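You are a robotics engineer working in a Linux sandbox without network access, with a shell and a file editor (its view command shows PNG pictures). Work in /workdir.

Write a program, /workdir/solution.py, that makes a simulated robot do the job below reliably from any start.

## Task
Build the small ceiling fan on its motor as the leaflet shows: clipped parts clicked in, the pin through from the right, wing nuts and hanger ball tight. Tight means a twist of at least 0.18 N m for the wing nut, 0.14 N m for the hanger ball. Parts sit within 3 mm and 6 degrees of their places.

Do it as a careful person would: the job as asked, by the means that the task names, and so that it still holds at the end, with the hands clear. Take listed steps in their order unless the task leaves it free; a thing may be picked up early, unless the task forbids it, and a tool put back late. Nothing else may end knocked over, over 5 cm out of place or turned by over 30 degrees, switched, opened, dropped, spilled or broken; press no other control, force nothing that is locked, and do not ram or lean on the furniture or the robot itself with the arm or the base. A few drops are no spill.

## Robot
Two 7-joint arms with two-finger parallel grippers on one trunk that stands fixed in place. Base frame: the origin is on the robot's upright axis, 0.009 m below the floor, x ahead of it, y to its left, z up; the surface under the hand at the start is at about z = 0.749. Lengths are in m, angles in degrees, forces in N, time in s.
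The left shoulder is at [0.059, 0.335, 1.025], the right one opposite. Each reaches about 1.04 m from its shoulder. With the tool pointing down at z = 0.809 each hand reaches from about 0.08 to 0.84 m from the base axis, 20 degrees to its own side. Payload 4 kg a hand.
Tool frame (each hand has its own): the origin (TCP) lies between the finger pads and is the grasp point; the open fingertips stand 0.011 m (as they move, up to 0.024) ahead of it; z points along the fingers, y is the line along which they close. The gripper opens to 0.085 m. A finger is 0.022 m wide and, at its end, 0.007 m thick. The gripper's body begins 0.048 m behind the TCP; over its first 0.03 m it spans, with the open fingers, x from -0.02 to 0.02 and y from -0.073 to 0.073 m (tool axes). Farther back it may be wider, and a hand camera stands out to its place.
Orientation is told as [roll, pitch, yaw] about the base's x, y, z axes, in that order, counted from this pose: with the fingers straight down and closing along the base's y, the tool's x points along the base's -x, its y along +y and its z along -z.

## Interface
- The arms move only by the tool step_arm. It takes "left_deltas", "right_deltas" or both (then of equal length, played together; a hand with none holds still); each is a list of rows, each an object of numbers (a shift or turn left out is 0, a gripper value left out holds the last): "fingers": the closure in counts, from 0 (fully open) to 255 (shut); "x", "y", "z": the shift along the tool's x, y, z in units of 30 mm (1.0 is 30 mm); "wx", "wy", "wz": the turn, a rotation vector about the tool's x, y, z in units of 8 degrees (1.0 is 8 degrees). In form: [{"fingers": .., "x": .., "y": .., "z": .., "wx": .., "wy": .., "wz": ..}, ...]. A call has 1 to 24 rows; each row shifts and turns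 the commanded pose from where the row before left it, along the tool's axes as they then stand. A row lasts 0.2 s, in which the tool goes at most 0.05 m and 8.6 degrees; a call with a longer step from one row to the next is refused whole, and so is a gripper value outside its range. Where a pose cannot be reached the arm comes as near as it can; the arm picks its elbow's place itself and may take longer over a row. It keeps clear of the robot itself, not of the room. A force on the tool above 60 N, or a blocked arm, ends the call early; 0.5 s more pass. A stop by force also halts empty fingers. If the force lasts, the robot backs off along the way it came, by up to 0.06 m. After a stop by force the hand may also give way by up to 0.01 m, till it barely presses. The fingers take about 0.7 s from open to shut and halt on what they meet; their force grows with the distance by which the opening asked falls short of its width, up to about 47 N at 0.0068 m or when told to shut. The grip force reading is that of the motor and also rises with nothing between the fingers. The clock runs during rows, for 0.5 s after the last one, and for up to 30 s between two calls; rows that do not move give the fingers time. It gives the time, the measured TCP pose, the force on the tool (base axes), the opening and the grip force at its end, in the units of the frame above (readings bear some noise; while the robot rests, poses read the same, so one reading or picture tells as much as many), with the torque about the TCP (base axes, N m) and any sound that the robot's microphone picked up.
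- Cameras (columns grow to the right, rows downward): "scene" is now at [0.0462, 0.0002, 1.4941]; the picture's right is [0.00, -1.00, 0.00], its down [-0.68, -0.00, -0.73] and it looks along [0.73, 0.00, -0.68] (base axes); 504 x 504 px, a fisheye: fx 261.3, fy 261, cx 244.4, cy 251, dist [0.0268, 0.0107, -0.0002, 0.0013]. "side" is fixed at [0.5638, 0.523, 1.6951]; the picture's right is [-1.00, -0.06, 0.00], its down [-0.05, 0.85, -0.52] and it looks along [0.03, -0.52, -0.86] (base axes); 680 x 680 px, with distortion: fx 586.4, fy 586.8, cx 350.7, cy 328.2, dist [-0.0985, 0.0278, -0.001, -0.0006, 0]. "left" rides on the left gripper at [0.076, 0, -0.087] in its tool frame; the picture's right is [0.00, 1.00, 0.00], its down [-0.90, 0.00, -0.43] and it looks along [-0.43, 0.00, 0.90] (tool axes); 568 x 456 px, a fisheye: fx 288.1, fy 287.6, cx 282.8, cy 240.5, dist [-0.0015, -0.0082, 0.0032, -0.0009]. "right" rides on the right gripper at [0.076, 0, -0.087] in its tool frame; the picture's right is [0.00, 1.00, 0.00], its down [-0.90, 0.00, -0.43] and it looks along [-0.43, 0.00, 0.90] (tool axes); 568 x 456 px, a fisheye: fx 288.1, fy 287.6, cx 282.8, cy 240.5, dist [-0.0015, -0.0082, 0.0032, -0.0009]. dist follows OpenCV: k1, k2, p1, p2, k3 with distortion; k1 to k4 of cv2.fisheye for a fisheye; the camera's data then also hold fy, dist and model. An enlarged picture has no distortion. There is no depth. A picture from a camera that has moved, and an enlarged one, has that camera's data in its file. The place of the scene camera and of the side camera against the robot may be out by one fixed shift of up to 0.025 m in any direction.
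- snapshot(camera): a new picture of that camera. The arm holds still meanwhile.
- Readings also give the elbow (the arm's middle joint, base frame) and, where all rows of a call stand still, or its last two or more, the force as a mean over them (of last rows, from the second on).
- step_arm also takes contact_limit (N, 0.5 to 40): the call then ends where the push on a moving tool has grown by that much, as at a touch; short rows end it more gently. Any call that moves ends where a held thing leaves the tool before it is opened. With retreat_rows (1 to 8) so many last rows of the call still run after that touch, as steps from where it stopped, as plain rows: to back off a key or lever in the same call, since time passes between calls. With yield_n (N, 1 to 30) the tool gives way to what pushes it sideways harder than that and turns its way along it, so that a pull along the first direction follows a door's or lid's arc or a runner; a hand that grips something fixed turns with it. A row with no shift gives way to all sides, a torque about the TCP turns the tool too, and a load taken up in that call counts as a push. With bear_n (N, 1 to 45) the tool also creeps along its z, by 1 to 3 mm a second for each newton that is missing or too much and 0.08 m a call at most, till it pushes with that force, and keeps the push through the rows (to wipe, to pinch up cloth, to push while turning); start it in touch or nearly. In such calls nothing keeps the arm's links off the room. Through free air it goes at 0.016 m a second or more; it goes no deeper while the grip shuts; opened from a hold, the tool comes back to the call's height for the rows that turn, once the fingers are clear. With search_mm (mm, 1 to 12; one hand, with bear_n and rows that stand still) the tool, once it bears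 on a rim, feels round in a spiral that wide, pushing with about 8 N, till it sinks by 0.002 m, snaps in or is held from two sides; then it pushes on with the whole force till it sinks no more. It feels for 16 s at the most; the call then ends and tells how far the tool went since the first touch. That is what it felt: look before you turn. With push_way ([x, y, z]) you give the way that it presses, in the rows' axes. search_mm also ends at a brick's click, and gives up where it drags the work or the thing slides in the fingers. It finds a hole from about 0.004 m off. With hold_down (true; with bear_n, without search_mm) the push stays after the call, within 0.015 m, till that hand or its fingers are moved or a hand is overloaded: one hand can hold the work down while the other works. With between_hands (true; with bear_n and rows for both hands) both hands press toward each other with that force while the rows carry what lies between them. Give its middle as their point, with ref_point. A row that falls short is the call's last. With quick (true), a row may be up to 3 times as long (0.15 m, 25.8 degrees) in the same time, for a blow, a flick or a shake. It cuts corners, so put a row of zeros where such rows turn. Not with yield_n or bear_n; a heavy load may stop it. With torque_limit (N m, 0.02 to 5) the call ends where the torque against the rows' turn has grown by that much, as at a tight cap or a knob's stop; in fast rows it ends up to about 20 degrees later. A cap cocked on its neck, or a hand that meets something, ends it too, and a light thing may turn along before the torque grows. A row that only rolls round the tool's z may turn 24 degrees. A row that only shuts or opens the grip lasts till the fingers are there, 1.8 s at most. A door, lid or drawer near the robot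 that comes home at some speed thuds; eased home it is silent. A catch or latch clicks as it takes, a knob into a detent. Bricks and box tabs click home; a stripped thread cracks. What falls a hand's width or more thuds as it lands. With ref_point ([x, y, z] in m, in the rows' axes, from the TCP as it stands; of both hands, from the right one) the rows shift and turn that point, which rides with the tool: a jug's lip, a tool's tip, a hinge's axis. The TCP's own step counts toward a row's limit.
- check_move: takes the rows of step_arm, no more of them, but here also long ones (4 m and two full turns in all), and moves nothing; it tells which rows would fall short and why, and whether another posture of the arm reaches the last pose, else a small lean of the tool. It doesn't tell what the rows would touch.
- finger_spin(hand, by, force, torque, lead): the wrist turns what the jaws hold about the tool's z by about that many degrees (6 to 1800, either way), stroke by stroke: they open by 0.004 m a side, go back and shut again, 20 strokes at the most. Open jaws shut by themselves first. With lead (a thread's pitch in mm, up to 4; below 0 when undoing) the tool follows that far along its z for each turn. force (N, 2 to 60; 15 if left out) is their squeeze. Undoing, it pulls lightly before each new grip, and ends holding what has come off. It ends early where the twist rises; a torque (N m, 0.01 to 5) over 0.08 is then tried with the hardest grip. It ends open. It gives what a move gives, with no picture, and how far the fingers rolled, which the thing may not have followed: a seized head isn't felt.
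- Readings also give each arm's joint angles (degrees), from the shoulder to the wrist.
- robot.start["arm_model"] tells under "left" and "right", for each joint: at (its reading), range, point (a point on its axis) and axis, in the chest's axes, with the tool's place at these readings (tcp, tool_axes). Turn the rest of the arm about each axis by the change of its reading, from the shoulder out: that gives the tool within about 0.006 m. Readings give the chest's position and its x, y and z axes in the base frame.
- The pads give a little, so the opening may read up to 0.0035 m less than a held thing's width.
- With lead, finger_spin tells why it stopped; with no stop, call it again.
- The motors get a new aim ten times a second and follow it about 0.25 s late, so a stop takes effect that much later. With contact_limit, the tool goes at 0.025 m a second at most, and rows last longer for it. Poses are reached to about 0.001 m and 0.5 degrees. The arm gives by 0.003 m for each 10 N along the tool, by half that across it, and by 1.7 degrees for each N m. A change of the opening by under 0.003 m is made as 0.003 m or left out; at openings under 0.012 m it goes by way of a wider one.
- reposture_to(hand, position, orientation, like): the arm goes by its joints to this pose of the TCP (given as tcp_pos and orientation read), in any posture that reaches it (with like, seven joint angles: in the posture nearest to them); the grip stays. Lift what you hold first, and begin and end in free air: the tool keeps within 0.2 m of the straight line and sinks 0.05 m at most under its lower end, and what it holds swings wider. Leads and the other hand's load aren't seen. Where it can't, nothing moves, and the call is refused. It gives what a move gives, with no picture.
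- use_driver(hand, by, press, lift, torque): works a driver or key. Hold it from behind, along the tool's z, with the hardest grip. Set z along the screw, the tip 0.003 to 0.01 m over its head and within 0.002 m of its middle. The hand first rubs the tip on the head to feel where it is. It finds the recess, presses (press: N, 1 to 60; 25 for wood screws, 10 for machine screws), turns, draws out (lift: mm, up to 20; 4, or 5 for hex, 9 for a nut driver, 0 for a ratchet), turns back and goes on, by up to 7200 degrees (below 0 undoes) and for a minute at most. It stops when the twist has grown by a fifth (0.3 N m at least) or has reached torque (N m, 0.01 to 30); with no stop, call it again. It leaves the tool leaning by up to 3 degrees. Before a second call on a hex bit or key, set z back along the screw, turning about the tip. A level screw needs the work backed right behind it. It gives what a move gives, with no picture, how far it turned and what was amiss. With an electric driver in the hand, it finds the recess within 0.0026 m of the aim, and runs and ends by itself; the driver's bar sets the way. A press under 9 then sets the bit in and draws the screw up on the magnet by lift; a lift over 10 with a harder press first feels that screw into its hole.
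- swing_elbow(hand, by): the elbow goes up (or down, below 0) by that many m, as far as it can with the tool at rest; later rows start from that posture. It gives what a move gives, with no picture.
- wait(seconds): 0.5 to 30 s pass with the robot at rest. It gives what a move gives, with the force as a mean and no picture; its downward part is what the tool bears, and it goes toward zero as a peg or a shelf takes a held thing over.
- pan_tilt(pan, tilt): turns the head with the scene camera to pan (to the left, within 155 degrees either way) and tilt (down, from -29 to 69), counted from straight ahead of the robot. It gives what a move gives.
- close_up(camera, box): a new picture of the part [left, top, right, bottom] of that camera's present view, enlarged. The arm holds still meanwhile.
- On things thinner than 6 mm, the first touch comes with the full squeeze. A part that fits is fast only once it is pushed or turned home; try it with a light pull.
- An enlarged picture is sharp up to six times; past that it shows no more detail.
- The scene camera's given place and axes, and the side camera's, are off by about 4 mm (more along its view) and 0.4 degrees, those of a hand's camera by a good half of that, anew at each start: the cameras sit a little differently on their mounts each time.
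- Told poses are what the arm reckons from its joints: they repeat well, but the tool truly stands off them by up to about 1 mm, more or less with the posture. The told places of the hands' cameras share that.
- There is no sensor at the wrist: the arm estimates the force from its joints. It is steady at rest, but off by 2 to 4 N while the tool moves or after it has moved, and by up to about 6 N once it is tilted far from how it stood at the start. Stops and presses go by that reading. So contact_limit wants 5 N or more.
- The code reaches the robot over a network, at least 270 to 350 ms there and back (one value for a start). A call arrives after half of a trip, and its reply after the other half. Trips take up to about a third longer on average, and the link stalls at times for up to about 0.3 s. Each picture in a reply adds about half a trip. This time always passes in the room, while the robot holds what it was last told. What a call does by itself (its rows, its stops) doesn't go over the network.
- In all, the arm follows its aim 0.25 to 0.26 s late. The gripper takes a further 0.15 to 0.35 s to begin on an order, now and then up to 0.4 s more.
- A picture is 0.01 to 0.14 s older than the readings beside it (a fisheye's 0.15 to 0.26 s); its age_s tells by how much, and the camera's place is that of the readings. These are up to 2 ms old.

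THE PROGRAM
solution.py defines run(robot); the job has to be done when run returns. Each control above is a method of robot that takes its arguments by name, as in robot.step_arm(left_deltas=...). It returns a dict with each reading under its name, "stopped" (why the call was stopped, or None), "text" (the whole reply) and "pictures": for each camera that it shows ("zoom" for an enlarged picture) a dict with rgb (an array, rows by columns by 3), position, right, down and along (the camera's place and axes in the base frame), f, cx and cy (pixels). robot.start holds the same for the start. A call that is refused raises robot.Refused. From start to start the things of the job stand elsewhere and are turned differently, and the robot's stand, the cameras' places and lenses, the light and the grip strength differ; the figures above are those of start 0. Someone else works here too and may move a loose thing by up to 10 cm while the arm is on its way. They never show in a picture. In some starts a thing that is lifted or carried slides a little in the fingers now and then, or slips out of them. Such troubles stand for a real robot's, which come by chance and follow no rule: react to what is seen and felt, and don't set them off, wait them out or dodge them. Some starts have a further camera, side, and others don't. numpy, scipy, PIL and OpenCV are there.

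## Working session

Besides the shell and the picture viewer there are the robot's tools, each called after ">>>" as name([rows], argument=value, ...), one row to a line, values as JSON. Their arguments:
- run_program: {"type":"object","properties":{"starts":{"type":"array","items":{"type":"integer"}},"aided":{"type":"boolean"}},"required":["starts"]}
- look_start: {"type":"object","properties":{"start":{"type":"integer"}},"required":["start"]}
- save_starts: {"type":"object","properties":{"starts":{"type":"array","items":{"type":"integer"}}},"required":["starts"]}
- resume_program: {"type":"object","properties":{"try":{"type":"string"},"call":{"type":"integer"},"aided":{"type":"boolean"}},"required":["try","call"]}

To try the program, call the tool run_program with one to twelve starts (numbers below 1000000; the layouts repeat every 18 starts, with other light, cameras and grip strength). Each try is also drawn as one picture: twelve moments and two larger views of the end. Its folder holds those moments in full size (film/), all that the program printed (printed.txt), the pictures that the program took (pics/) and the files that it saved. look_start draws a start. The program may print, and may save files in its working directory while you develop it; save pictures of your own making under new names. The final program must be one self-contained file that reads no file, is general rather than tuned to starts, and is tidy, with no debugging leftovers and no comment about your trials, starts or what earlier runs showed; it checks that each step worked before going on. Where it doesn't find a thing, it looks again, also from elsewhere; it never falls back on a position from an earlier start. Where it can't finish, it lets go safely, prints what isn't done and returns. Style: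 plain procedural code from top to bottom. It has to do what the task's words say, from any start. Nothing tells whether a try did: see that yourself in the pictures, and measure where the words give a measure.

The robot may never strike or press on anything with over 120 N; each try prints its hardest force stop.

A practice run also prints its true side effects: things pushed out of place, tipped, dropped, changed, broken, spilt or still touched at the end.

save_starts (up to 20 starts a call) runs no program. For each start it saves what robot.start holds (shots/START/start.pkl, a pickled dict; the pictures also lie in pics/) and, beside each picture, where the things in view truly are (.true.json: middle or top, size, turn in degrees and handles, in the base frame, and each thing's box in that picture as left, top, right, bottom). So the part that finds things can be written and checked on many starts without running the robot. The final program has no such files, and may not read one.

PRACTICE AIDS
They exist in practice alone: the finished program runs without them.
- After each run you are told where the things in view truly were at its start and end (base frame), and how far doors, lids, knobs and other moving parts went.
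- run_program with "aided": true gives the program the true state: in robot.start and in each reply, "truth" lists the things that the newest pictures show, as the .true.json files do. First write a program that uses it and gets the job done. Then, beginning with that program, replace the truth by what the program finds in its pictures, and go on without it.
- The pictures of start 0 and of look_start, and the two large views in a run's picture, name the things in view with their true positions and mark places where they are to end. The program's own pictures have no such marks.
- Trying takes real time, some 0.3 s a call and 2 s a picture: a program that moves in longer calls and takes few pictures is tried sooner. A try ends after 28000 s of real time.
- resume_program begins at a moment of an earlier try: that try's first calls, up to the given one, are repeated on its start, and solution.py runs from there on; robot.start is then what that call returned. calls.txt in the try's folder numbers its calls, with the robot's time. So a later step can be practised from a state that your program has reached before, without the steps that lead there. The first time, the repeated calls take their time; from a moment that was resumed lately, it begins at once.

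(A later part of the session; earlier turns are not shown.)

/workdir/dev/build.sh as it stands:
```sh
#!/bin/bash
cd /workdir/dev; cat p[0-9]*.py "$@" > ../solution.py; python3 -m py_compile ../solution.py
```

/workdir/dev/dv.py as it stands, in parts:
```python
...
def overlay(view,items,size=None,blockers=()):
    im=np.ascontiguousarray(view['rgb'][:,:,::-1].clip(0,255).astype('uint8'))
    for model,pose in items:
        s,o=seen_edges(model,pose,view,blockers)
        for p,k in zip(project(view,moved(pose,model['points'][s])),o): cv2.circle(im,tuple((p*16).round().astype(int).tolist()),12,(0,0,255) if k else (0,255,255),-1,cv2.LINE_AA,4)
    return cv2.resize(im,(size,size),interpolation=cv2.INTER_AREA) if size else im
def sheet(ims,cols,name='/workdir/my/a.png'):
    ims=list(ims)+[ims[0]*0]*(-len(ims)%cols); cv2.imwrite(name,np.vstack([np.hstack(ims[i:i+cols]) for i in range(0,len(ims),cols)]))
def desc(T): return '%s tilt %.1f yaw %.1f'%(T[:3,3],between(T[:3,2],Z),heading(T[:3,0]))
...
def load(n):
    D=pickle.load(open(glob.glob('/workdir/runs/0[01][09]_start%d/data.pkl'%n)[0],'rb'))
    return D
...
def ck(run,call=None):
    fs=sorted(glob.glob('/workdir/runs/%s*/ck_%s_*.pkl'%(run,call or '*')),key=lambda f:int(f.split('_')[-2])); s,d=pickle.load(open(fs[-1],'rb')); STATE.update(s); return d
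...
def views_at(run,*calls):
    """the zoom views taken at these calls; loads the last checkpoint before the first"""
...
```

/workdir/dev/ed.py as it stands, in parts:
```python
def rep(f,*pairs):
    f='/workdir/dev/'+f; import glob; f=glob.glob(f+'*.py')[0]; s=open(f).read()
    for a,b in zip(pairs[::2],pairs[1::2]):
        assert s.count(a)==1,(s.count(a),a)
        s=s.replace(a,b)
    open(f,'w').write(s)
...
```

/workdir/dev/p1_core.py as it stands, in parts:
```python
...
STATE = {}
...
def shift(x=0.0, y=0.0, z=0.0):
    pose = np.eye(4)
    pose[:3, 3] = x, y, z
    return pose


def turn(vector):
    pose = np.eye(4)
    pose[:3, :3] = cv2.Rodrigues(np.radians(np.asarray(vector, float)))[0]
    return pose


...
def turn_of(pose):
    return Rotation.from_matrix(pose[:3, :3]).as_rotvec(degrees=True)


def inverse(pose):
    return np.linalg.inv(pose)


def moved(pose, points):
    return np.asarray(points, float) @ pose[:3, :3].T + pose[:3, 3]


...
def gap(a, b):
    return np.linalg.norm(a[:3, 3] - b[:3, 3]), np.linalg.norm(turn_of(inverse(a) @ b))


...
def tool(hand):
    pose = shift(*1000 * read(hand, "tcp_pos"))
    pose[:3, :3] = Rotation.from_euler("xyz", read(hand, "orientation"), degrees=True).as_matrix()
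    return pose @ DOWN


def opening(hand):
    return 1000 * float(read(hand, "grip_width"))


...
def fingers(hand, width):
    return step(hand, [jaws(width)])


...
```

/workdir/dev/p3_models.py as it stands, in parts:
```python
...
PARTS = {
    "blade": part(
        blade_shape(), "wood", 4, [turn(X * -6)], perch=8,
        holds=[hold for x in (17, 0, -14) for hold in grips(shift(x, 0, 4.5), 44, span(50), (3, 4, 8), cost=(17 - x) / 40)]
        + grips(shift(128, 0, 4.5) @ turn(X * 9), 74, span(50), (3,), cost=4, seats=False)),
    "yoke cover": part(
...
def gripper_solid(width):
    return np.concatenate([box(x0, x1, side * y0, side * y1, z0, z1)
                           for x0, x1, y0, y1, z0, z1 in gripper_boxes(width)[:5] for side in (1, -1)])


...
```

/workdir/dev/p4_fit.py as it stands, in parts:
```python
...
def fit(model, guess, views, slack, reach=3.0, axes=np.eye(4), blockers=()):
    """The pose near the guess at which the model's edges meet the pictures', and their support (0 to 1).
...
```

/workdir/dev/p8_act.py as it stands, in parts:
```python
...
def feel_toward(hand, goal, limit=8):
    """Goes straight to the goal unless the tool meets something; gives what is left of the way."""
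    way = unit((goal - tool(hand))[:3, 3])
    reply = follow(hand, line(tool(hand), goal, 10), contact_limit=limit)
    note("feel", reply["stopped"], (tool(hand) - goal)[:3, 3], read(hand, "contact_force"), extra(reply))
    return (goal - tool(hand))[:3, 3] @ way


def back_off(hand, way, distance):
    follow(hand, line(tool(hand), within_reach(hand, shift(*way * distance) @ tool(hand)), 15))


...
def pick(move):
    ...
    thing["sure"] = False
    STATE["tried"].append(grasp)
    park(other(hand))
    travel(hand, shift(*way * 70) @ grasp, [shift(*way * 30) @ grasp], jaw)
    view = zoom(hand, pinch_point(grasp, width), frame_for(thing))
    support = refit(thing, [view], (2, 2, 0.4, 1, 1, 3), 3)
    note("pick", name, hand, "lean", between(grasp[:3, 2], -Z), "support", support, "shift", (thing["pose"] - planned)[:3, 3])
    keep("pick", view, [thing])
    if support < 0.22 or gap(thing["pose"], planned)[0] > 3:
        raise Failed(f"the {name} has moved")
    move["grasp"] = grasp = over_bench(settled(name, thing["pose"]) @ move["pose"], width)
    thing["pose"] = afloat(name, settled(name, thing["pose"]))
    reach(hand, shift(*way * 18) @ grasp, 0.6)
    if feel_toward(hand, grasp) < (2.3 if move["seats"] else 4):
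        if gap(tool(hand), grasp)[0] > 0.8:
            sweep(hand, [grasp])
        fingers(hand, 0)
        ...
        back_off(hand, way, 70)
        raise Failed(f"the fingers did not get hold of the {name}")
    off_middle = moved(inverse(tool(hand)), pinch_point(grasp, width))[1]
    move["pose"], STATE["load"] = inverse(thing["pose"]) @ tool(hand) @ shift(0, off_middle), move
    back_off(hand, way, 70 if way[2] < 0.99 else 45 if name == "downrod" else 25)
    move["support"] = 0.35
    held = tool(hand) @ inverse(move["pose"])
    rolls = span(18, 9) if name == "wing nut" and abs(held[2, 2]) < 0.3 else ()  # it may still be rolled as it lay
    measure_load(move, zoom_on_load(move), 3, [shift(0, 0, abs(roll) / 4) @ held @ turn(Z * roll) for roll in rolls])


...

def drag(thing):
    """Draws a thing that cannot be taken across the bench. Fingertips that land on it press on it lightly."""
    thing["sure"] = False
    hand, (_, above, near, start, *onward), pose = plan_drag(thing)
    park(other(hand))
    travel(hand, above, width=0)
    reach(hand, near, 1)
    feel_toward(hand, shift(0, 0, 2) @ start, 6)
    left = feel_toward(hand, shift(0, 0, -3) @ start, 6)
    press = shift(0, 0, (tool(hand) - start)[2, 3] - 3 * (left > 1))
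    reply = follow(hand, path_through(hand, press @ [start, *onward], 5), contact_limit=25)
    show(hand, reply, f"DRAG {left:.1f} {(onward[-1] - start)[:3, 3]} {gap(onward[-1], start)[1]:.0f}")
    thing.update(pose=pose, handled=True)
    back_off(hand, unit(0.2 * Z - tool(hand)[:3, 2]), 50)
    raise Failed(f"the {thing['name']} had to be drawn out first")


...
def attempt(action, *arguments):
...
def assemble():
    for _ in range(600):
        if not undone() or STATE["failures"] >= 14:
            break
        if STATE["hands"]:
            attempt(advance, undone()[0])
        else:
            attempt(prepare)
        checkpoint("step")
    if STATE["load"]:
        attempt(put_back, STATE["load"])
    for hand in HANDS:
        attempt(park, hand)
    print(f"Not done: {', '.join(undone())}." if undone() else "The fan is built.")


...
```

View /workdir/my/a.png

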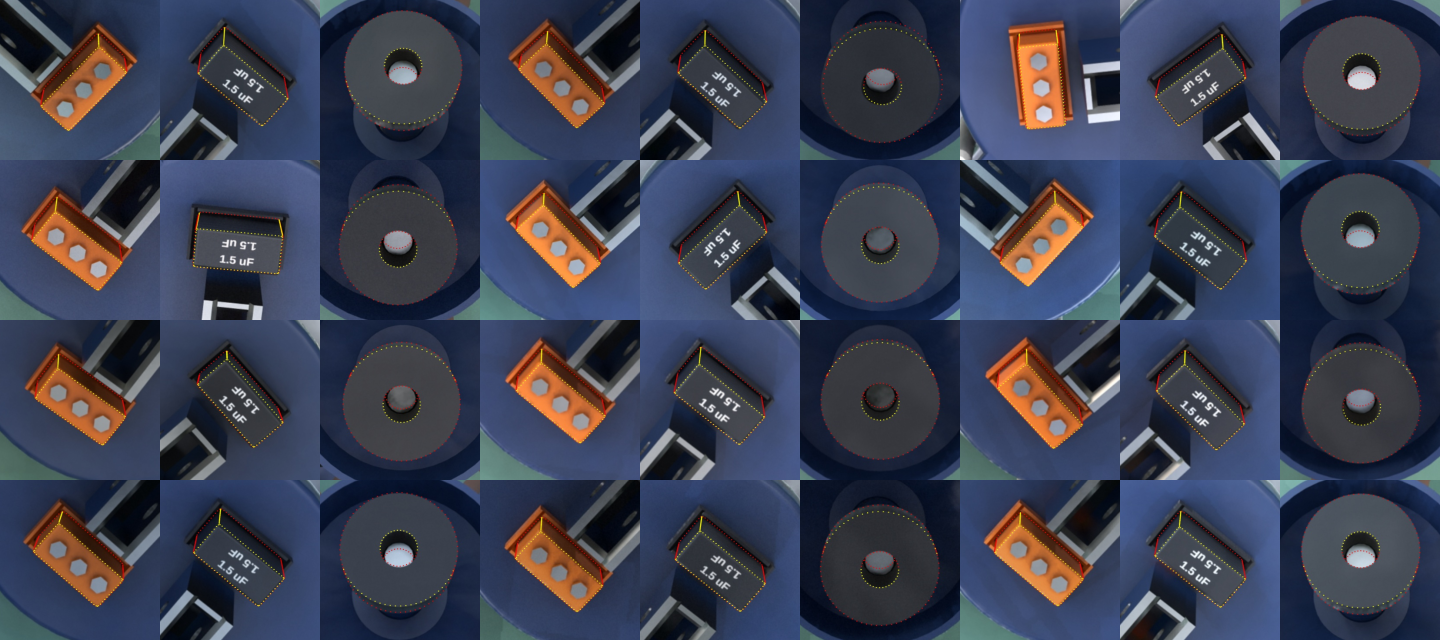

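```bash
cd /workdir && W=170 V="joints\|CHECKPOINT\|   err \|STOPPED\|feel None" ./L 037 22 975 1020 | sed 's/; the commanded pose is now the measured one//' ; echo; X="short\|feel " W=140 ./Q 037 29 745 900; grep -n "FAILED" runs/037_start29/log.txt | tail -2
```

```text
977 t1766 stroke 8 None [578.4 74.2 850.2] [0.3 0. -1. ] [0.08 0.15 0.21] w13.3
983 t1779 stroke 9 None [577.7 74.4 850.7] [1.2 0.7 -1.7] [-0.01 0.17 0.04] w12.5
986 t1789 stroke 10 None [577.7 74. 850.1] [0.8 0.2 -0.7] [0.04 0.12 0.12] w12.9
990 t1800 stroke 11 None [578.2 74. 849.4] [-0.4 0. 0.2] [0.12 0.05 0.14] w12.9
993 t1809 stroke 12 row 7 (right hand): TORQUE [579.1 75.2 849.9] [0.8 1.1 -0.9] [-0.03 0.19 0.05] w9.1
995 t1815 confirm row 14 (right hand): TORQUE [580.1 76.1 849.1] [0.9 0.7 -0.5] [0.31 -0.12 0.39] w15.6
997 t1820 confirm None [579.2 80.6 853.1] [2.5 5.6 1.6] [0.3 0.21 0.06] w12.2
999 t1823 FAILED advance (wing nut) the wing nut is not yet tight
1008 t1838 inspect wing nut True 0.48 0.53 [-0.88 0.45 -0.6 ] low 64.05 tilt 1.19
1015 t1852 stroke 0 row 4 (right hand): TORQUE [577.6 73.4 846.7] [0.4 0.6 -0.4] [-0.02 0.07 0.22] w13.7
1017 t1856 confirm row 9 (right hand): TORQUE [577.6 73.3 847.3] [0.5 0.4 0.4] [-0.06 0.08 0.65] w16.3
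1019 t1860 confirm row 7 (right hand): TORQUE [578. 73.8 847.6] [0.8 1. -0.3] [0.17 0.01 0.76] w16.0

748 let go clamp 0.66 (0.29 0.55) 0.46
749 FITTED clamp [0.83 -0.41 0.46] 0.45 failures 0
754 pick nut right lean 30.00 support 0.17 shift [-0.14 0.27 0.03]
754 FAILED advance (nut) the nut has moved
764 inspect nut False 0.65 0.40 [-0.14 -0.37 -0.86] low -0.73 tilt 90.69
770 pick nut right lean 30.00 support 0.34 shift [-0.13 -0.11 0.04]
773 shut [-0.33 -0.37 0.04] [-1.5 -0.4 0.7] 30.70 31 48.0
776 load nut UNCLEAR 0.35 0.20 [0.1 -0.19 -0.23] [0.3 0.64 0.92] w 30.70 5
776 rolled False 0.22 [-0.29 -0.37 2.22] [7.78 -2.92 -3. ]
781 load nut UNCLEAR 0.35 0.24 [0.32 -0.01 0.14] [-0.11 -0.38 -0.02] w 30.70 0
785 load nut UNCLEAR 0.35 0.19 [0.2 -0.12 0.12] [0.08 -0.55 0.03] w 30.70 0
785 load nut UNCLEAR 0.35 0.19 [0.2 -0.12 0.12] [0.08 -0.55 0.03] w 30.70 75
785 WIDE False 0.21 [3.32 -2.07 -0.05] [-0.1 0.34 -0.03]
785 FAILED advance (nut) the nut has shifted in the fingers
792 load nut UNCLEAR 0.35 0.15 [0.03 -0.04 -0.11] [-0.03 -0.27 0.05] w 30.70 0
797 let go nut 0.16 (0.42 0.26) inf
807 inspect nut False 0.67 0.42 [0.02 0.31 -0.72] low -0.52 tilt 90.57
814 pick nut right lean 30.00 support 0.43 shift [0.25 -0.32 -0.03]
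820 shut [0.67 -1.45 2.44] [-0.2 0. 3.5] 12.70 31 47.8
822 FAILED advance (nut) the fingers did not get hold of the nut
831 tumble 0.00 0.00 (28.52 164.16)
831 inspect nut False -0.50 0.00 [0.01 -0.05 -0.04] low -0.04 tilt 90.00
831 err!!! insb nut [22.1 -37.12 0.68] tilt 90/90
831 FAILED advance (nut) the nut is not where it was
540:831 t1487 FAILED advance (wing nut) the wing nut is not where it was
879:1430 t2742 FAILED advance (wing nut) the wing nut is not yet tight
```

```bash
cd /workdir && X="short\|feel \|confirm\|rolled\|shut" W=110 ./Q 037 29 890 1480; ./K 037 29 6 240 0754 0770 0776 0781 0785 0814
```

```text
903 stock 0 False ((nut 0.85)) MISSING ()
912 inspect nut False 0.72 0.42 [0.02 -0.68 -0.35] low 0.07 tilt 90.73
918 pick nut right lean 10.00 support 0.41 shift [0.44 -0.06 -0. ]
927 load nut 0.35 0.46 [-0.17 0.04 0.08] [0.12 -0.88 -0.06] w 31.20 5
932 load nut UNCLEAR 0.46 0.30 [-0.11 0.28 -0.13] [0. 0.64 0.2 ] w 31.20 0
937 let go nut 0.17 (0.34 0.14) inf
937 err!!! left nut [-0.22 -3.4 1.53] tilt 20/0
947 inspect nut False 0.72 0.46 [0.19 3.71 -1.15] low 0.64 tilt 0.61
954 pick nut right lean 10.00 support 0.46 shift [0.08 0.39 -0.02]
960 load nut 0.35 0.48 [-0.19 -0.24 0.15] [-0.11 1.53 -0.1 ] w 31.20 0
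965 load nut 0.48 0.59 [0.01 0.18 -0.1 ] [-0.08 -0.5 -0.01] w 31.20 0
972 let go nut 0.46 (0.29 0.67) 4.80
1024 STOPPED step_arm row 1 (right hand): the held thing left the tool
1036 inspect nut True 0.47 0.53 [-0.44 0.9 0.71] low 64.56 tilt 0.46
1037 FITTED nut [0.63 -0.76 0.71] 0.46 failures 4
1045 inspect nut False 0.77 0.46 [0.11 -0.82 0.16] low 0.62 tilt 92.05
1051 pick nut right lean 10.00 support 0.43 shift [0.49 0.44 -0.03]
1059 load nut 0.35 0.48 [-0.28 0.09 0.32] [0.06 -0.75 -0.82] w 31.20 5
1064 load nut 0.48 0.44 [-0.08 -0.02 -0.03] [0.02 0.54 -0.04] w 31.20 0
1069 let go nut 0.16 (0.26 0.23) inf
1069 err!!! left nut [2.58 2.42 2.71] tilt 20/0
1079 inspect nut False 0.59 0.44 [-2.3 -2.42 -2.77] low 0.20 tilt 0.61
1086 pick nut right lean 10.00 support 0.44 shift [-0.04 0. 0. ]
1094 load nut 0.35 0.48 [0.04 0.35 0.17] [0.43 1.13 0.29] w 31.20 0
1099 load nut 0.48 0.55 [-0.02 0.18 0.05] [-0.29 0.46 0.04] w 31.20 0
1107 let go nut 0.50 (0.22 0.39) 4.21
1168 STOPPED step_arm row 1 (right hand): the held thing left the tool
1180 inspect nut True 0.43 0.47 [-0.84 -0.26 0.32] low 64.14 tilt 0.64
1181 FITTED nut [-0.51 0.64 0.32] 0.64 failures 0
1189 inspect nut False 0.76 0.43 [-0.3 -0.97 -0.24] low 0.48 tilt 92.02
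1195 pick nut right lean 30.00 support 0.36 shift [0.87 0.49 -0.07]
1204 load nut 0.35 0.49 [-0.24 0.03 0.03] [0.06 -0.73 -0.28] w 31.20 5
1209 load nut 0.49 0.61 [-0.01 -0.03 -0.05] [-0.09 0.57 -0.01] w 31.20 0
1217 let go nut 0.54 (0.28 0.51) 5.79
1272 STOPPED step_arm row 1 (right hand): the held thing left the tool
1286 inspect nut True 0.41 0.49 [0.38 0.71 0.31] low 64.16 tilt 0.46
1287 FITTED nut [0.64 0.39 0.32] 0.46 failures 0
1295 inspect nut False 0.80 0.49 [0.27 -1.11 -2.39] low -0.56 tilt 90.27
1301 pick nut right lean 10.00 support 0.35 shift [-0.16 0.05 0.02]
1310 load nut UNCLEAR 0.35 0.20 [-0.06 -0.21 0.04] [-0.18 -1.01 0.2 ] w 30.70 5
1315 load nut UNCLEAR 0.35 0.19 [-0.07 -0.01 -0.03] [-0.01 -0.01 -0.08] w 30.70 0
1320 let go nut 0.15 (1.27 0.22) inf
1320 err!!! left nut [1.23 1.79 6.15] tilt 20/0
1330 inspect nut False 0.70 0.46 [-1.38 -1.44 -6.5 ] low -0.15 tilt 1.09
1337 pick nut right lean 20.00 support 0.46 shift [0.22 0.17 0. ]
1345 load nut 0.35 0.47 [-0.12 0.27 0.09] [0.21 0.21 0.02] w 31.20 0
1351 load nut 0.47 0.40 [0.21 0.17 -0.03] [0.06 -0.79 -0.01] w 31.20 0
1356 CAUGHT nut [0. 0. 0.] 3.62
1363 let go nut 0.48 (1.15 0.31) 4.08
1430 FAILED advance (nut) the nut is not yet tight
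1439 inspect nut True 0.53 0.60 [-0.68 0.68 0.34] low 64.12 tilt 0.99
1447 STOPPED step_arm row 1 (right hand): the held thing left the tool
1449 STOPPED step_arm row 1 (right hand): the held thing left the tool
1461 inspect nut True 0.51 0.57 [-0.44 0.84 -0.09] low 63.73 tilt 0.68
1462 FITTED nut [0.82 0.21 -0.09] 0.68 failures 1
1470 inspect downrod False 0.71 0.53 [0.6 -0.36 0.25] low 6.11 tilt 0.15
1476 pick downrod right lean 9.85 support 0.52 shift [0.28 -0.37 0.07]
```

View /workdir/my/a.png

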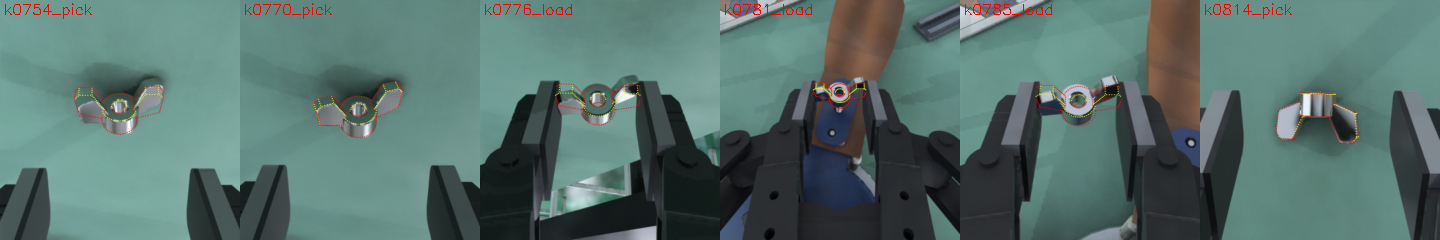

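```bash
cd /workdir && grep -n "^def " dev/dv.py && sed -n '/^def ck/,/^def topview/p' dev/dv.py | head -40 && sed -n '/^def views_at/,+14p' dev/dv.py && ls runs/037_start29 | grep "ck_7[67]\|ck_131"; grep -h "rolled" runs/037_*/log.txt | awk '{print $4}' | sort | uniq -c; grep -h "load wing nut.* 5$" runs/037_*/log.txt | awk '{print $(NF-1)}' | sort | uniq -c
```

```text
4:def overlay(view,items,size=None,blockers=()):
10:def sheet(ims,cols,name='/workdir/my/a.png'):
12:def desc(T): return '%s tilt %.1f yaw %.1f'%(T[:3,3],between(T[:3,2],Z),heading(T[:3,0]))
13:def fit_dims(make,dims,groups,spreads=(1.0,.6,.4,.25,.2,.15),vs=0.3,prior=2.0):
38:def load(n):
41:def fl(v): return v|{'rgb':v['rgb'].astype(np.float32)}
42:def pic(v,size=None):
46:def prep(v):
50:def setup(n):
55:def check(things,truth):
62:def why(t,place,ways=None):
74:def runview(run,k,C=np.eye(4),hand='right'):
78:def ck(run,call=None):
80:def note(*a): print(*a)
81:def keep(*a): pass
82:def topview(extra=(),size=520,half=330):
89:def views_at(run,*calls):
99:def closeups(run,a,b): return [c for l in open('/workdir/runs/'+run+'/calls.txt') if 'close_up' in l and a<=(c:=int(l.split()[0]))<=b]
def ck(run,call=None):
    fs=sorted(glob.glob('/workdir/runs/%s*/ck_%s_*.pkl'%(run,call or '*')),key=lambda f:int(f.split('_')[-2])); s,d=pickle.load(open(fs[-1],'rb')); STATE.update(s); return d
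def note(*a): print(*a)
def keep(*a): pass
def topview(extra=(),size=520,half=330):
def views_at(run,*calls):
    """the zoom views taken at these calls; loads the last checkpoint before the first"""
    d='/workdir/runs/'+run; cs=[int(l.split()[0]) for l in open(d+'/calls.txt') if 'close_up' in l]; fs=sorted(glob.glob(d+'/pics/*zoom.png'),key=lambda f:int(f.split('/')[-1].split('_')[0]))
    k=max((f for f in glob.glob(d+'/ck_*.pkl') if int(f.split('_')[-2])<calls[0]),key=lambda f:int(f.split('_')[-2])); STATE.update(pickle.load(open(k,'rb'))[0]); V=[]
    cs=cs[len(cs)-len(fs):]
    for c in calls:
        f=fs[cs.index(c)]; j={a:np.array(b) if isinstance(b,list) else b for a,b in json.load(open(f[:-3]+'json')).items()}
        h=j.get('of') or j.get('camera'); h=h if h in HANDS else min(STATE['hands'],key=lambda h:np.linalg.norm(1000*j['position']-shoulder(h)))
        V.append(view_of(j|{'rgb':cv2.imread(f)[:,:,::-1]},STATE['correction'][h])|{'camera':h})
    return V
def closeups(run,a,b): return [c for l in open('/workdir/runs/'+run+'/calls.txt') if 'close_up' in l and a<=(c:=int(l.split()[0]))<=b]
ck_1311_2488.3.pkl
ck_765_1378.3.pkl
ck_777_1395.1.pkl
      4 False
     37 True
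      1 13.90
      1 17.70
      1 18.00
      2 30.70
      1 30.90
      4 31.10
     19 31.20
     10 31.30
      1 31.60
      1 9.20
```

```bash
cd /workdir && grep -B1 "rolled False" runs/037_*/log.txt | grep load | cut -c1-150; ./P <<'E'
from dv import *
ims=[]
for c,k in ((776,777),(1310,1311)):
    V=views_at('037_start29',c); d=ck('037_start29',k); m=d['move']; h=m['hand']; v=V[0]; v['gripper']=[moved(tool(h),gripper_solid(opening(h)))]
    held=tool(h)@inverse(m['pose']); model=PARTS['wing nut']['model']
    print(desc(held), held[2,:3])
    best=[]
    for roll in range(-30,31,6):
      for dz in (0,2,4,6):
        g=shift(0,0,dz)@held@turn(Z*roll)
        p,s=fit(model,g,[v],np.array([0.4,0.3,0.4,1,2,1])*3,3,tool(h)); best.append((s,roll,dz,p))
    best.sort(key=lambda b:-b[0])
    for b in best[:4]: print('%.2f'%b[0],b[1:3],(b[3]-held)[:3,3],turn_of(inverse(held)@b[3]))
    ims+= [overlay(v,[(model,held)])[120:400,140:420],overlay(v,[(model,best[0][3])])[120:400,140:420]]
sheet(ims,4)
E
```

```text
runs/037_start19/log.txt-1053 t1894 load wing nut UNCLEAR 0.35 0.17 [-0.04  0.23  0.12] [0.15 1.01 0.31] w 13.90 5
runs/037_start24/log.txt-951 t1626 load wing nut UNCLEAR 0.35 0.08 [-0.2  -0.01  0.02] [ 0.06  0.24 -0.15] w 9.20 5
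runs/037_start29/log.txt-776 t1393 load wing nut UNCLEAR 0.35 0.20 [ 0.1  -0.19 -0.23] [0.3  0.64 0.92] w 30.70 5
runs/037_start29/log.txt-1310 t2486 load wing nut UNCLEAR 0.35 0.20 [-0.06 -0.21  0.04] [-0.18 -1.01  0.2 ] w 30.70 5
[ 551.21 -558.07  767.55] tilt 90.1 yaw 122.6 [-1. -0. -0.]
0.50 (18, 0) [ 0.3   0.22 -0.31] [ 1.4   1.35 17.13]
0.49 (18, 2) [ 0.6  -0.22  0.07] [ 1.71  1.9  17.39]
0.43 (12, 0) [ 0.31 -0.08 -0.42] [-0.46  0.66 14.36]
0.36 (24, 0) [ 0.47 -0.11 -0.24] [ 2.06  0.61 20.41]
[ 538.91 -533.99  767.43] tilt 90.0 yaw -53.6 [-1. -0. -0.]
0.43 (18, 0) [-0.04 -0.52  0.05] [ 1.44  1.25 17.45]
0.42 (12, 0) [-0.2  -0.16  0.11] [-1.07 -1.01 13.54]
0.41 (12, 2) [-0.75  0.41  1.01] [-0.83 -0.84 13.74]
0.39 (18, 2) [-0.53  0.16  1.06] [ 1.64  2.25 18.38]
```

View /workdir/my/a.png

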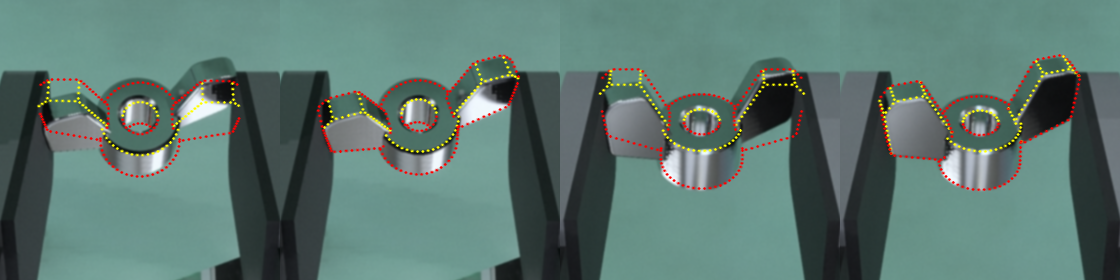

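```bash
cd /workdir && ./P <<'E'
from ed import *
rep('p8','[shift(0, 0, abs(roll) / 4) @ held @ turn(Z * roll) for roll in rolls]','[held @ turn(Z * roll) for roll in rolls]')
E
X="short\|feel \|confirm\|rolled\|shut" W=120 ./Q 037 18 380 600; echo; c=$(grep "ball has shifted" runs/037_start21/log.txt | cut -d' ' -f1); X="short\|feel \|confirm\|rolled" W=120 ./Q 037 21 $((c-25)) $((c+60))
```

```text
388 inspect blade False 1.19 0.70 [2.7 -0.29 -0.93] low -0.59 tilt 6.78
389 drag options 50 (4 4 4 5 5 7 7 8 9 11 13 51 51 51 52 52 52 52 53 53 54 54 54 54 55 55 55 55 56 56 56 56 57 57 5
399 DRAG 0.8 [47.65 8.13 0. ] 33 None [895.4 -72.7 777.5] [-1.2 -1.4 2.7] [0. -0.3 0.08] w0.0
400 FAILED advance (blade) the blade had to be drawn out first
409 inspect blade False 1.15 0.66 [0.07 0.34 -0.96] low -0.94 tilt 6.70
419 pick blade left lean 49.74 support 0.59 shift [-2.49 0.53 0.35]
427 load blade 0.35 0.67 [-0.79 -0.88 0.92] [0.25 -0.53 -0.4 ] w 44.00 0
427 err!!! load blade [-1.96 0.76 2. ] tilt 7/7
432 load blade 0.67 0.64 [-0.17 -0.3 -0.03] [-0.06 -0.26 -0.04] w 44.00 0
437 let go blade 0.65 (1.04 0.90) inf
443 pick blade left lean 6.22 support 0.65 shift [-0.51 -0. 0.24]
443 err!!! pick blade [-2.3 -0.11 1.39] tilt 6/7
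452 load blade 0.35 0.63 [-0.94 0.46 0.02] [0.61 -0.08 -0.17] w 44.00 0
452 err!!! load blade [-2.48 -0.6 1.26] tilt 7/7
457 load blade 0.63 0.65 [0.2 -0.06 -0.06] [-0.02 -0.15 0.02] w 44.00 0
463 let go blade 0.68 (0.69 1.34) 0.84
464 FITTED blade [-0.06 0.96 0.84] 0.64 failures 1
473 inspect blade False 1.11 0.63 [0.63 -0.16 1.12] low 1.26 tilt 13.77
473 err!!! insb blade [-1.84 -1.29 2.4 ] tilt 14/14
480 pick blade left lean 17.37 support 0.58 shift [0.21 1.73 -0.34]
480 err!!! pick blade [-1.78 0.35 2.31] tilt 14/14
488 load blade 0.35 0.60 [0.93 0.7 -0.83] [0.5 0.11 -0.22] w 44.00 0
488 err!!! load blade [-1.21 1.43 1.77] tilt 13/14
494 load blade 0.60 0.64 [0.19 -0.14 -0.2 ] [-0.01 -0.21 -0.02] w 44.00 0
502 let go blade 0.71 (1.05 0.54) 0.56
503 FITTED blade [-1.09 -0.06 0.56] 0.52 failures 0
512 inspect blade False 1.06 0.59 [0.43 -0.72 0.13] low 11.74 tilt 0.46
512 err!!! insb blade [-1.36 -1.82 2.06] tilt 0/0
521 pick blade right lean 19.87 support 0.64 shift [2.4 2.18 -0.44]
521 FAILED advance (blade) the blade has moved
536 inspect blade False 1.02 0.55 [-2.01 -2.03 0.44] low 11.40 tilt 0.33
536 err!!! insb blade [-1.18 -1.65 1.8 ] tilt 0/0
544 pick blade right lean 9.88 support 0.63 shift [1.27 0.68 -0.66]
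553 load blade 0.35 0.64 [-0.43 0.75 -0.97] [0.26 -0.23 -0.17] w 44.00 0
558 load blade 0.64 0.63 [0.07 -0.22 -0.01] [0.08 -0.08 -0.02] w 44.00 0
566 let go blade 0.75 (0.28 0.35) -0.50
567 FITTED blade [-0.05 -0.06 -0.5 ] 0.57 failures 1
577 inspect blade False 1.03 0.55 [-0.15 2.08 -3.55] low -2.15 tilt 6.97
577 err!!! insb blade [-2.47 0.48 -1.14] tilt 7/7
578 drag options 50 (-3 -2 -2 -2 -1 -1 -1 0 0 0 1 2 2 7 8 9 51 51 51 51 51 51 51 51 51 52 52 52 52 53 53 53 53 53 
586 DRAG -0.3 [-27.24 -4.53 -0. ] 19 None [853.7 338.2 776.7] [2. 0.3 6.7] [-0.15 0.37 0.01] w0.0
587 FAILED advance (blade) the blade had to be drawn out first
596 inspect blade False 1.02 0.53 [-3.14 -2.94 -0.98] low -1.18 tilt 6.74
596 err!!! insb blade [-1.96 -1.57 0.02] tilt 7/7

1686 sway 0.40 [-0.95 1.53 -0.17] [-0.33 0.21 120. ]
1691 pick hanger ball right lean 10.00 support 0.53 shift [0.21 -0.43 0.04]
1695 shut [0.31 0.51 0.97] [0.2 -1.4 -1.2] 38.80 40 40.9
1698 load hanger ball 0.35 0.61 [0.26 -0.04 0.33] [0.05 -0.42 0.01] w 38.80 0
1703 load hanger ball UNCLEAR 0.61 0.04 [-0.02 0.01 -0. ] [-0.01 0.2 -0. ] w 38.40 0
1707 load hanger ball UNCLEAR 0.61 0.06 [-0.03 0.01 -0. ] [-0.06 0.24 -0.01] w 38.40 0
1707 load hanger ball UNCLEAR 0.61 0.06 [-0.03 0.01 -0. ] [-0.06 0.24 -0.01] w 38.40 75
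1707 WIDE False 0.29 [-0.5 0.51 4.24] [-0.42 3.55 -0.05]
1707 FAILED advance (hanger ball) the hanger ball has shifted in the fingers
1713 load hanger ball UNCLEAR 0.61 0.05 [0. 0.05 0.01] [-0.03 0.58 -0. ] w 38.40 0
1718 let go hanger ball 0.48 (2.91 0.72) inf
1728 inspect hanger ball False 0.93 0.53 [-0.22 0.04 -0.38] low -0.36 tilt 0.05
1737 sway 0.42 [-0.87 1.62 -0.28] [-0.21 0.23 120. ]
1742 pick hanger ball right lean 10.00 support 0.53 shift [-0.11 -0.09 0.05]
1745 shut [-0.2 -0.08 -0.33] [0.6 -0.1 -2.6] 38.40 40 39.9
1748 load hanger ball 0.35 0.61 [-0.04 0.23 -0.02] [-0.16 -0.08 -0.02] w 38.40 0
1753 load hanger ball 0.61 0.52 [0.04 -0.06 -0.02] [0.15 -0.14 0.03] w 38.40 0
1761 let go hanger ball 0.54 (1.12 0.48) 5.70
```

>>> save_starts(starts=[100,101,102,103,104,105,106,107,108,109,110,111,112,113,114,115,116,117,118,119])

```text
shots/100: start.pkl, pics/000_scene.true.json, pics/000_right.true.json, pics/000_left.true.json, pics/000_side.true.json
shots/101: start.pkl, pics/000_scene.true.json, pics/000_right.true.json, pics/000_left.true.json, pics/000_side.true.json
shots/102: start.pkl, pics/000_scene.true.json, pics/000_right.true.json, pics/000_left.true.json, pics/000_side.true.json
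shots/103: start.pkl, pics/000_scene.true.json, pics/000_right.true.json, pics/000_left.true.json, pics/000_side.true.json
shots/104: start.pkl, pics/000_scene.true.json, pics/000_right.true.json, pics/000_left.true.json, pics/000_side.true.json
shots/105: start.pkl, pics/000_scene.true.json, pics/000_right.true.json, pics/000_left.true.json, pics/000_side.true.json
shots/106: start.pkl, pics/000_scene.true.json, pics/000_right.true.json, pics/000_left.true.json, pics/000_side.true.json
shots/107: start.pkl, pics/000_scene.true.json, pics/000_right.true.json, pics/000_left.true.json, pics/000_side.true.json
shots/108: start.pkl, pics/000_scene.true.json, pics/000_right.true.json, pics/000_left.true.json, pics/000_side.true.json
shots/109: start.pkl, pics/000_scene.true.json, pics/000_right.true.json, pics/000_left.true.json, pics/000_side.true.json
shots/110: start.pkl, pics/000_scene.true.json, pics/000_right.true.json, pics/000_left.true.json, pics/000_side.true.json
shots/111: start.pkl, pics/000_scene.true.json, pics/000_right.true.json, pics/000_left.true.json, pics/000_side.true.json
shots/112: start.pkl, pics/000_scene.true.json, pics/000_right.true.json, pics/000_left.true.json, pics/000_side.true.json
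shots/113: start.pkl, pics/000_scene.true.json, pics/000_right.true.json, pics/000_left.true.json, pics/000_side.true.json
shots/114: start.pkl, pics/000_scene.true.json, pics/000_right.true.json, pics/000_left.true.json, pics/000_side.true.json
shots/115: start.pkl, pics/000_scene.true.json, pics/000_right.true.json, pics/000_left.true.json, pics/000_side.true.json
shots/116: start.pkl, pics/000_scene.true.json, pics/000_right.true.json, pics/000_left.true.json, pics/000_side.true.json
shots/117: start.pkl, pics/000_scene.true.json, pics/000_right.true.json, pics/000_left.true.json, pics/000_side.true.json
shots/118: start.pkl, pics/000_scene.true.json, pics/000_right.true.json, pics/000_left.true.json, pics/000_side.true.json
shots/119: start.pkl, pics/000_scene.true.json, pics/000_right.true.json, pics/000_left.true.json, pics/000_side.true.json
```

>>> save_starts(starts=[5001,12346,23459,34570,45683,56792,67907,78914,89021,90135,123457,234568,345679,456781,567893,678914,789125,891236,912347,999999])

```text
shots/5001: start.pkl, pics/000_scene.true.json, pics/000_right.true.json, pics/000_left.true.json, pics/000_side.true.json
shots/12346: start.pkl, pics/000_scene.true.json, pics/000_right.true.json, pics/000_left.true.json, pics/000_side.true.json
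shots/23459: start.pkl, pics/000_scene.true.json, pics/000_right.true.json, pics/000_left.true.json, pics/000_side.true.json
shots/34570: start.pkl, pics/000_scene.true.json, pics/000_right.true.json, pics/000_left.true.json, pics/000_side.true.json
shots/45683: start.pkl, pics/000_scene.true.json, pics/000_right.true.json, pics/000_left.true.json, pics/000_side.true.json
shots/56792: start.pkl, pics/000_scene.true.json, pics/000_right.true.json, pics/000_left.true.json, pics/000_side.true.json
shots/67907: start.pkl, pics/000_scene.true.json, pics/000_right.true.json, pics/000_left.true.json, pics/000_side.true.json
shots/78914: start.pkl, pics/000_scene.true.json, pics/000_right.true.json, pics/000_left.true.json, pics/000_side.true.json
shots/89021: start.pkl, pics/000_scene.true.json, pics/000_right.true.json, pics/000_left.true.json, pics/000_side.true.json
shots/90135: start.pkl, pics/000_scene.true.json, pics/000_right.true.json, pics/000_left.true.json, pics/000_side.true.json
shots/123457: start.pkl, pics/000_scene.true.json, pics/000_right.true.json, pics/000_left.true.json, pics/000_side.true.json
shots/234568: start.pkl, pics/000_scene.true.json, pics/000_right.true.json, pics/000_left.true.json, pics/000_side.true.json
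shots/345679: start.pkl, pics/000_scene.true.json, pics/000_right.true.json, pics/000_left.true.json, pics/000_side.true.json
shots/456781: start.pkl, pics/000_scene.true.json, pics/000_right.true.json, pics/000_left.true.json, pics/000_side.true.json
shots/567893: start.pkl, pics/000_scene.true.json, pics/000_right.true.json, pics/000_left.true.json, pics/000_side.true.json
shots/678914: start.pkl, pics/000_scene.true.json, pics/000_right.true.json, pics/000_left.true.json, pics/000_side.true.json
shots/789125: start.pkl, pics/000_scene.true.json, pics/000_right.true.json, pics/000_left.true.json, pics/000_side.true.json
shots/891236: start.pkl, pics/000_scene.true.json, pics/000_right.true.json, pics/000_left.true.json, pics/000_side.true.json
shots/912347: start.pkl, pics/000_scene.true.json, pics/000_right.true.json, pics/000_left.true.json, pics/000_side.true.json
shots/999999: start.pkl, pics/000_scene.true.json, pics/000_right.true.json, pics/000_left.true.json, pics/000_side.true.json
```

```bash
cd /workdir && python3 - <<'E'
import glob,pickle,json,numpy as np,cv2
np.set_printoptions(precision=2,suppress=True,linewidth=200)
ims=[]
for d in sorted(glob.glob('shots/*'),key=lambda s:int(s.split('/')[1])):
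    n=int(d.split('/')[1])
    if n<100: continue
    s=pickle.load(open(d+'/start.pkl','rb')); t=json.load(open(d+'/pics/000_scene.true.json'))
    t=t if isinstance(t,list) else t.get('things',t)
    rod=[q for q in t if q['name']=='short downrod']
    p=s['pictures']
    print(n,n%18,np.array(rod[0]['centre']) if rod else None,rod[0].get('yaw') if rod else '', 'chest %.2f'%s['chest position'][2], 'tcpz %.2f %.2f'%(s['left_tcp_pos'][2],s['right_tcp_pos'][2]), [int(np.median(p[k]['rgb'][100:300,180:380,1])) for k in('scene','left','right')])
    im=np.hstack([cv2.resize(p[k]['rgb'][:,:,::-1],(120,110),interpolation=cv2.INTER_AREA) for k in('scene','left','right')]); im=np.ascontiguousarray(im)
    cv2.putText(im,str(n),(2,12),0,.45,(0,255,255),1); ims.append(im)
cv2.imwrite('my/a.png',np.vstack([np.hstack(ims[i:i+4]) for i in range(0,40,4)]))
E
```

```text
100 10 [ 0.28 -0.66  0.81] -139.0 chest 1.02 tcpz 1.05 1.04 [143, 125, 194]
101 11 [ 0.63 -0.31  0.8 ] -92.0 chest 1.02 tcpz 1.00 1.02 [104, 134, 183]
102 12 [ 0.61 -0.21  0.8 ] -94.0 chest 1.02 tcpz 1.11 1.02 [135, 136, 154]
103 13 [ 0.59 -0.21  0.8 ] -96.0 chest 1.02 tcpz 1.10 1.05 [164, 175, 208]
104 14 [ 0.61 -0.28  0.81] -94.0 chest 1.02 tcpz 1.03 1.12 [115, 135, 139]
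105 15 [ 0.61 -0.37  0.8 ] -93.0 chest 1.02 tcpz 1.10 1.09 [133, 138, 160]
106 16 [ 0.62 -0.34  0.81] -92.0 chest 1.02 tcpz 1.03 1.11 [106, 136, 127]
107 17 [ 0.63 -0.27  0.82] -96.0 chest 1.02 tcpz 1.04 1.12 [136, 143, 160]
108 0 [ 0.63 -0.29  0.82] -91.0 chest 1.02 tcpz 1.08 1.10 [152, 166, 159]
109 1 [ 0.59 -0.27  0.81] -92.0 chest 1.02 tcpz 1.02 1.04 [142, 156, 205]
110 2 [ 0.58 -0.17  0.82] -92.0 chest 1.02 tcpz 1.02 1.05 [149, 147, 169]
111 3 [ 0.6  -0.39  0.81] -96.0 chest 1.02 tcpz 1.09 1.06 [131, 116, 165]
112 4 [ 0.61 -0.23  0.81] -89.0 chest 1.02 tcpz 1.09 1.09 [141, 147, 155]
113 5 [ 0.62 -0.29  0.81] -91.0 chest 1.02 tcpz 1.09 1.02 [136, 134, 137]
114 6 [ 0.62 -0.21  0.81] -94.0 chest 1.02 tcpz 1.04 1.09 [109, 133, 115]
115 7 [ 0.62 -0.33  0.81] -92.0 chest 1.02 tcpz 1.05 1.03 [122, 166, 176]
116 8 [ 0.58 -0.3   0.81] -97.0 chest 1.02 tcpz 1.07 1.06 [125, 147, 205]
117 9 [ 0.63 -0.32  0.8 ] -93.0 chest 1.02 tcpz 1.04 1.04 [126, 153, 161]
118 10 [ 0.67 -0.26  0.8 ] -94.0 chest 1.02 tcpz 1.07 1.02 [110, 134, 135]
119 11 [ 0.63 -0.31  0.81] -92.0 chest 1.02 tcpz 1.05 1.09 [157, 135, 141]
5001 15 [ 0.61 -0.37  0.81] -93.0 chest 1.02 tcpz 1.10 1.03 [133, 133, 163]
12346 16 [ 0.62 -0.34  0.8 ] -92.0 chest 1.02 tcpz 1.09 1.00 [111, 144, 155]
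23459 5 [ 0.62 -0.29  0.81] -91.0 chest 1.02 tcpz 1.09 1.10 [157, 168, 159]
34570 10 [ 0.67 -0.26  0.81] -94.0 chest 1.02 tcpz 1.04 1.03 [147, 161, 181]
45683 17 [ 0.63 -0.27  0.81] -96.0 chest 1.02 tcpz 1.08 1.10 [133, 126, 131]
56792 2 [ 0.58 -0.17  0.81] -92.0 chest 1.02 tcpz 1.05 1.11 [160, 170, 181]
67907 11 [ 0.63 -0.31  0.81] -92.0 chest 1.02 tcpz 1.08 1.09 [131, 144, 124]
78914 2 [ 0.58 -0.17  0.81] -92.0 chest 1.02 tcpz 1.07 1.05 [149, 139, 168]
89021 11 [ 0.63 -0.31  0.81] -92.0 chest 1.02 tcpz 1.04 1.05 [118, 140, 133]
90135 9 [ 0.63 -0.32  0.82] -93.0 chest 1.02 tcpz 1.12 1.10 [128, 137, 150]
123457 13 [ 0.59 -0.21  0.81] -96.0 chest 1.02 tcpz 1.11 1.06 [144, 183, 254]
234568 10 [ 0.67 -0.26  0.81] -94.0 chest 1.02 tcpz 1.02 1.05 [132, 126, 157]
345679 7 [ 0.62 -0.33  0.81] -92.0 chest 1.02 tcpz 1.03 1.02 [142, 173, 163]
456781 13 [ 0.59 -0.21  0.81] -96.0 chest 1.02 tcpz 1.07 1.00 [135, 138, 146]
567893 11 [ 0.63 -0.31  0.82] -92.0 chest 1.02 tcpz 1.10 1.11 [158, 140, 165]
678914 8 [ 0.58 -0.3   0.8 ] -97.0 chest 1.02 tcpz 1.07 1.08 [124, 129, 170]
789125 5 [ 0.62 -0.29  0.81] -91.0 chest 1.02 tcpz 1.05 1.10 [213, 214, 173]
891236 2 [ 0.58 -0.17  0.81] -92.0 chest 1.02 tcpz 1.06 1.07 [133, 131, 122]
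912347 17 [ 0.58 -0.31  0.8 ] -96.0 chest 1.02 tcpz 1.10 1.01 [167, 168, 184]
999999 9 [ 0.63 -0.32  0.8 ] -93.0 chest 1.02 tcpz 1.04 1.09 [120, 129, 139]
```

View /workdir/my/a.png

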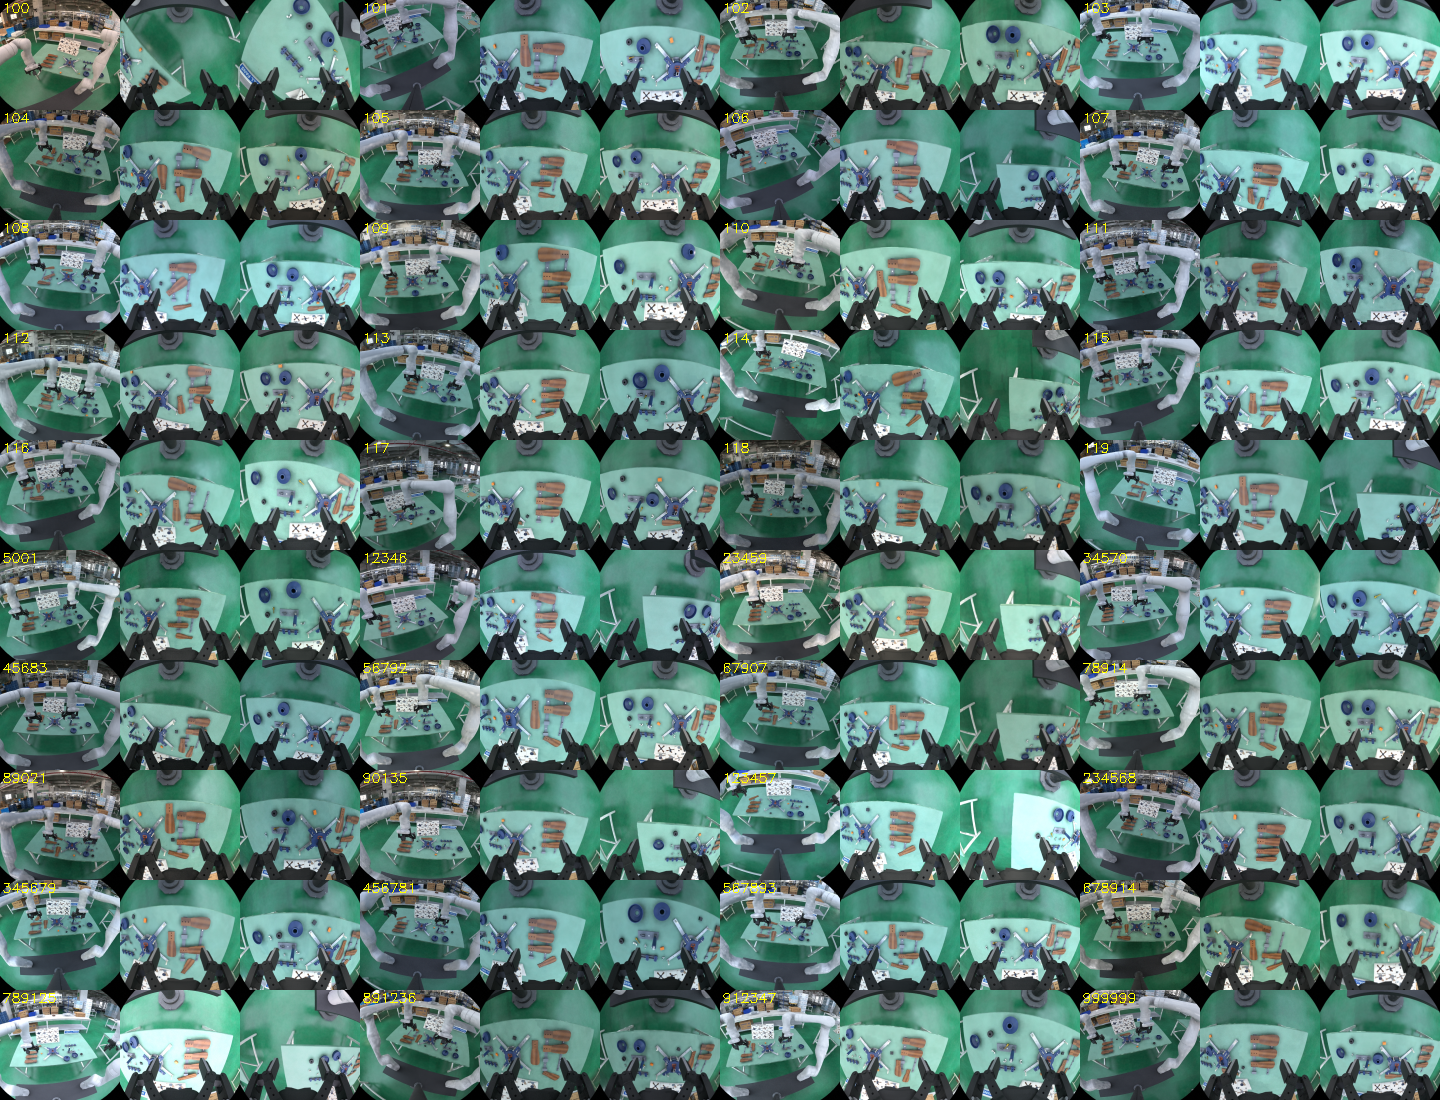

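```bash
cd /workdir && ./P <<'E'
from ed import *
rep('p8','gap(thing["pose"], planned)[0] > 3:','gap(thing["pose"], planned)[0] > 3 + STATE["failures"]:',
'''def drag(thing):''','''def lay_down(hand):
    """Lowers what the hand holds till it rests on whatever is below, and lets go."""
    STATE["load"] = None
    feel_toward(hand, shift(0, 0, STATE["bench"][2, 3] - tool(hand)[2, 3]) @ tool(hand))
    fingers(hand, opening(hand) + 14)
    back_off(hand, Z, 70)


def drag(thing):''',
'''        attempt(put_back, STATE["load"])
''','''        attempt(put_back, STATE["load"])
    if STATE["load"]:
        attempt(lay_down, STATE["load"]["hand"])
''')
E
dev/build.sh x_dev.py; cp /tmp/chk.py dev/chk.py
```

```text
(no output)
```

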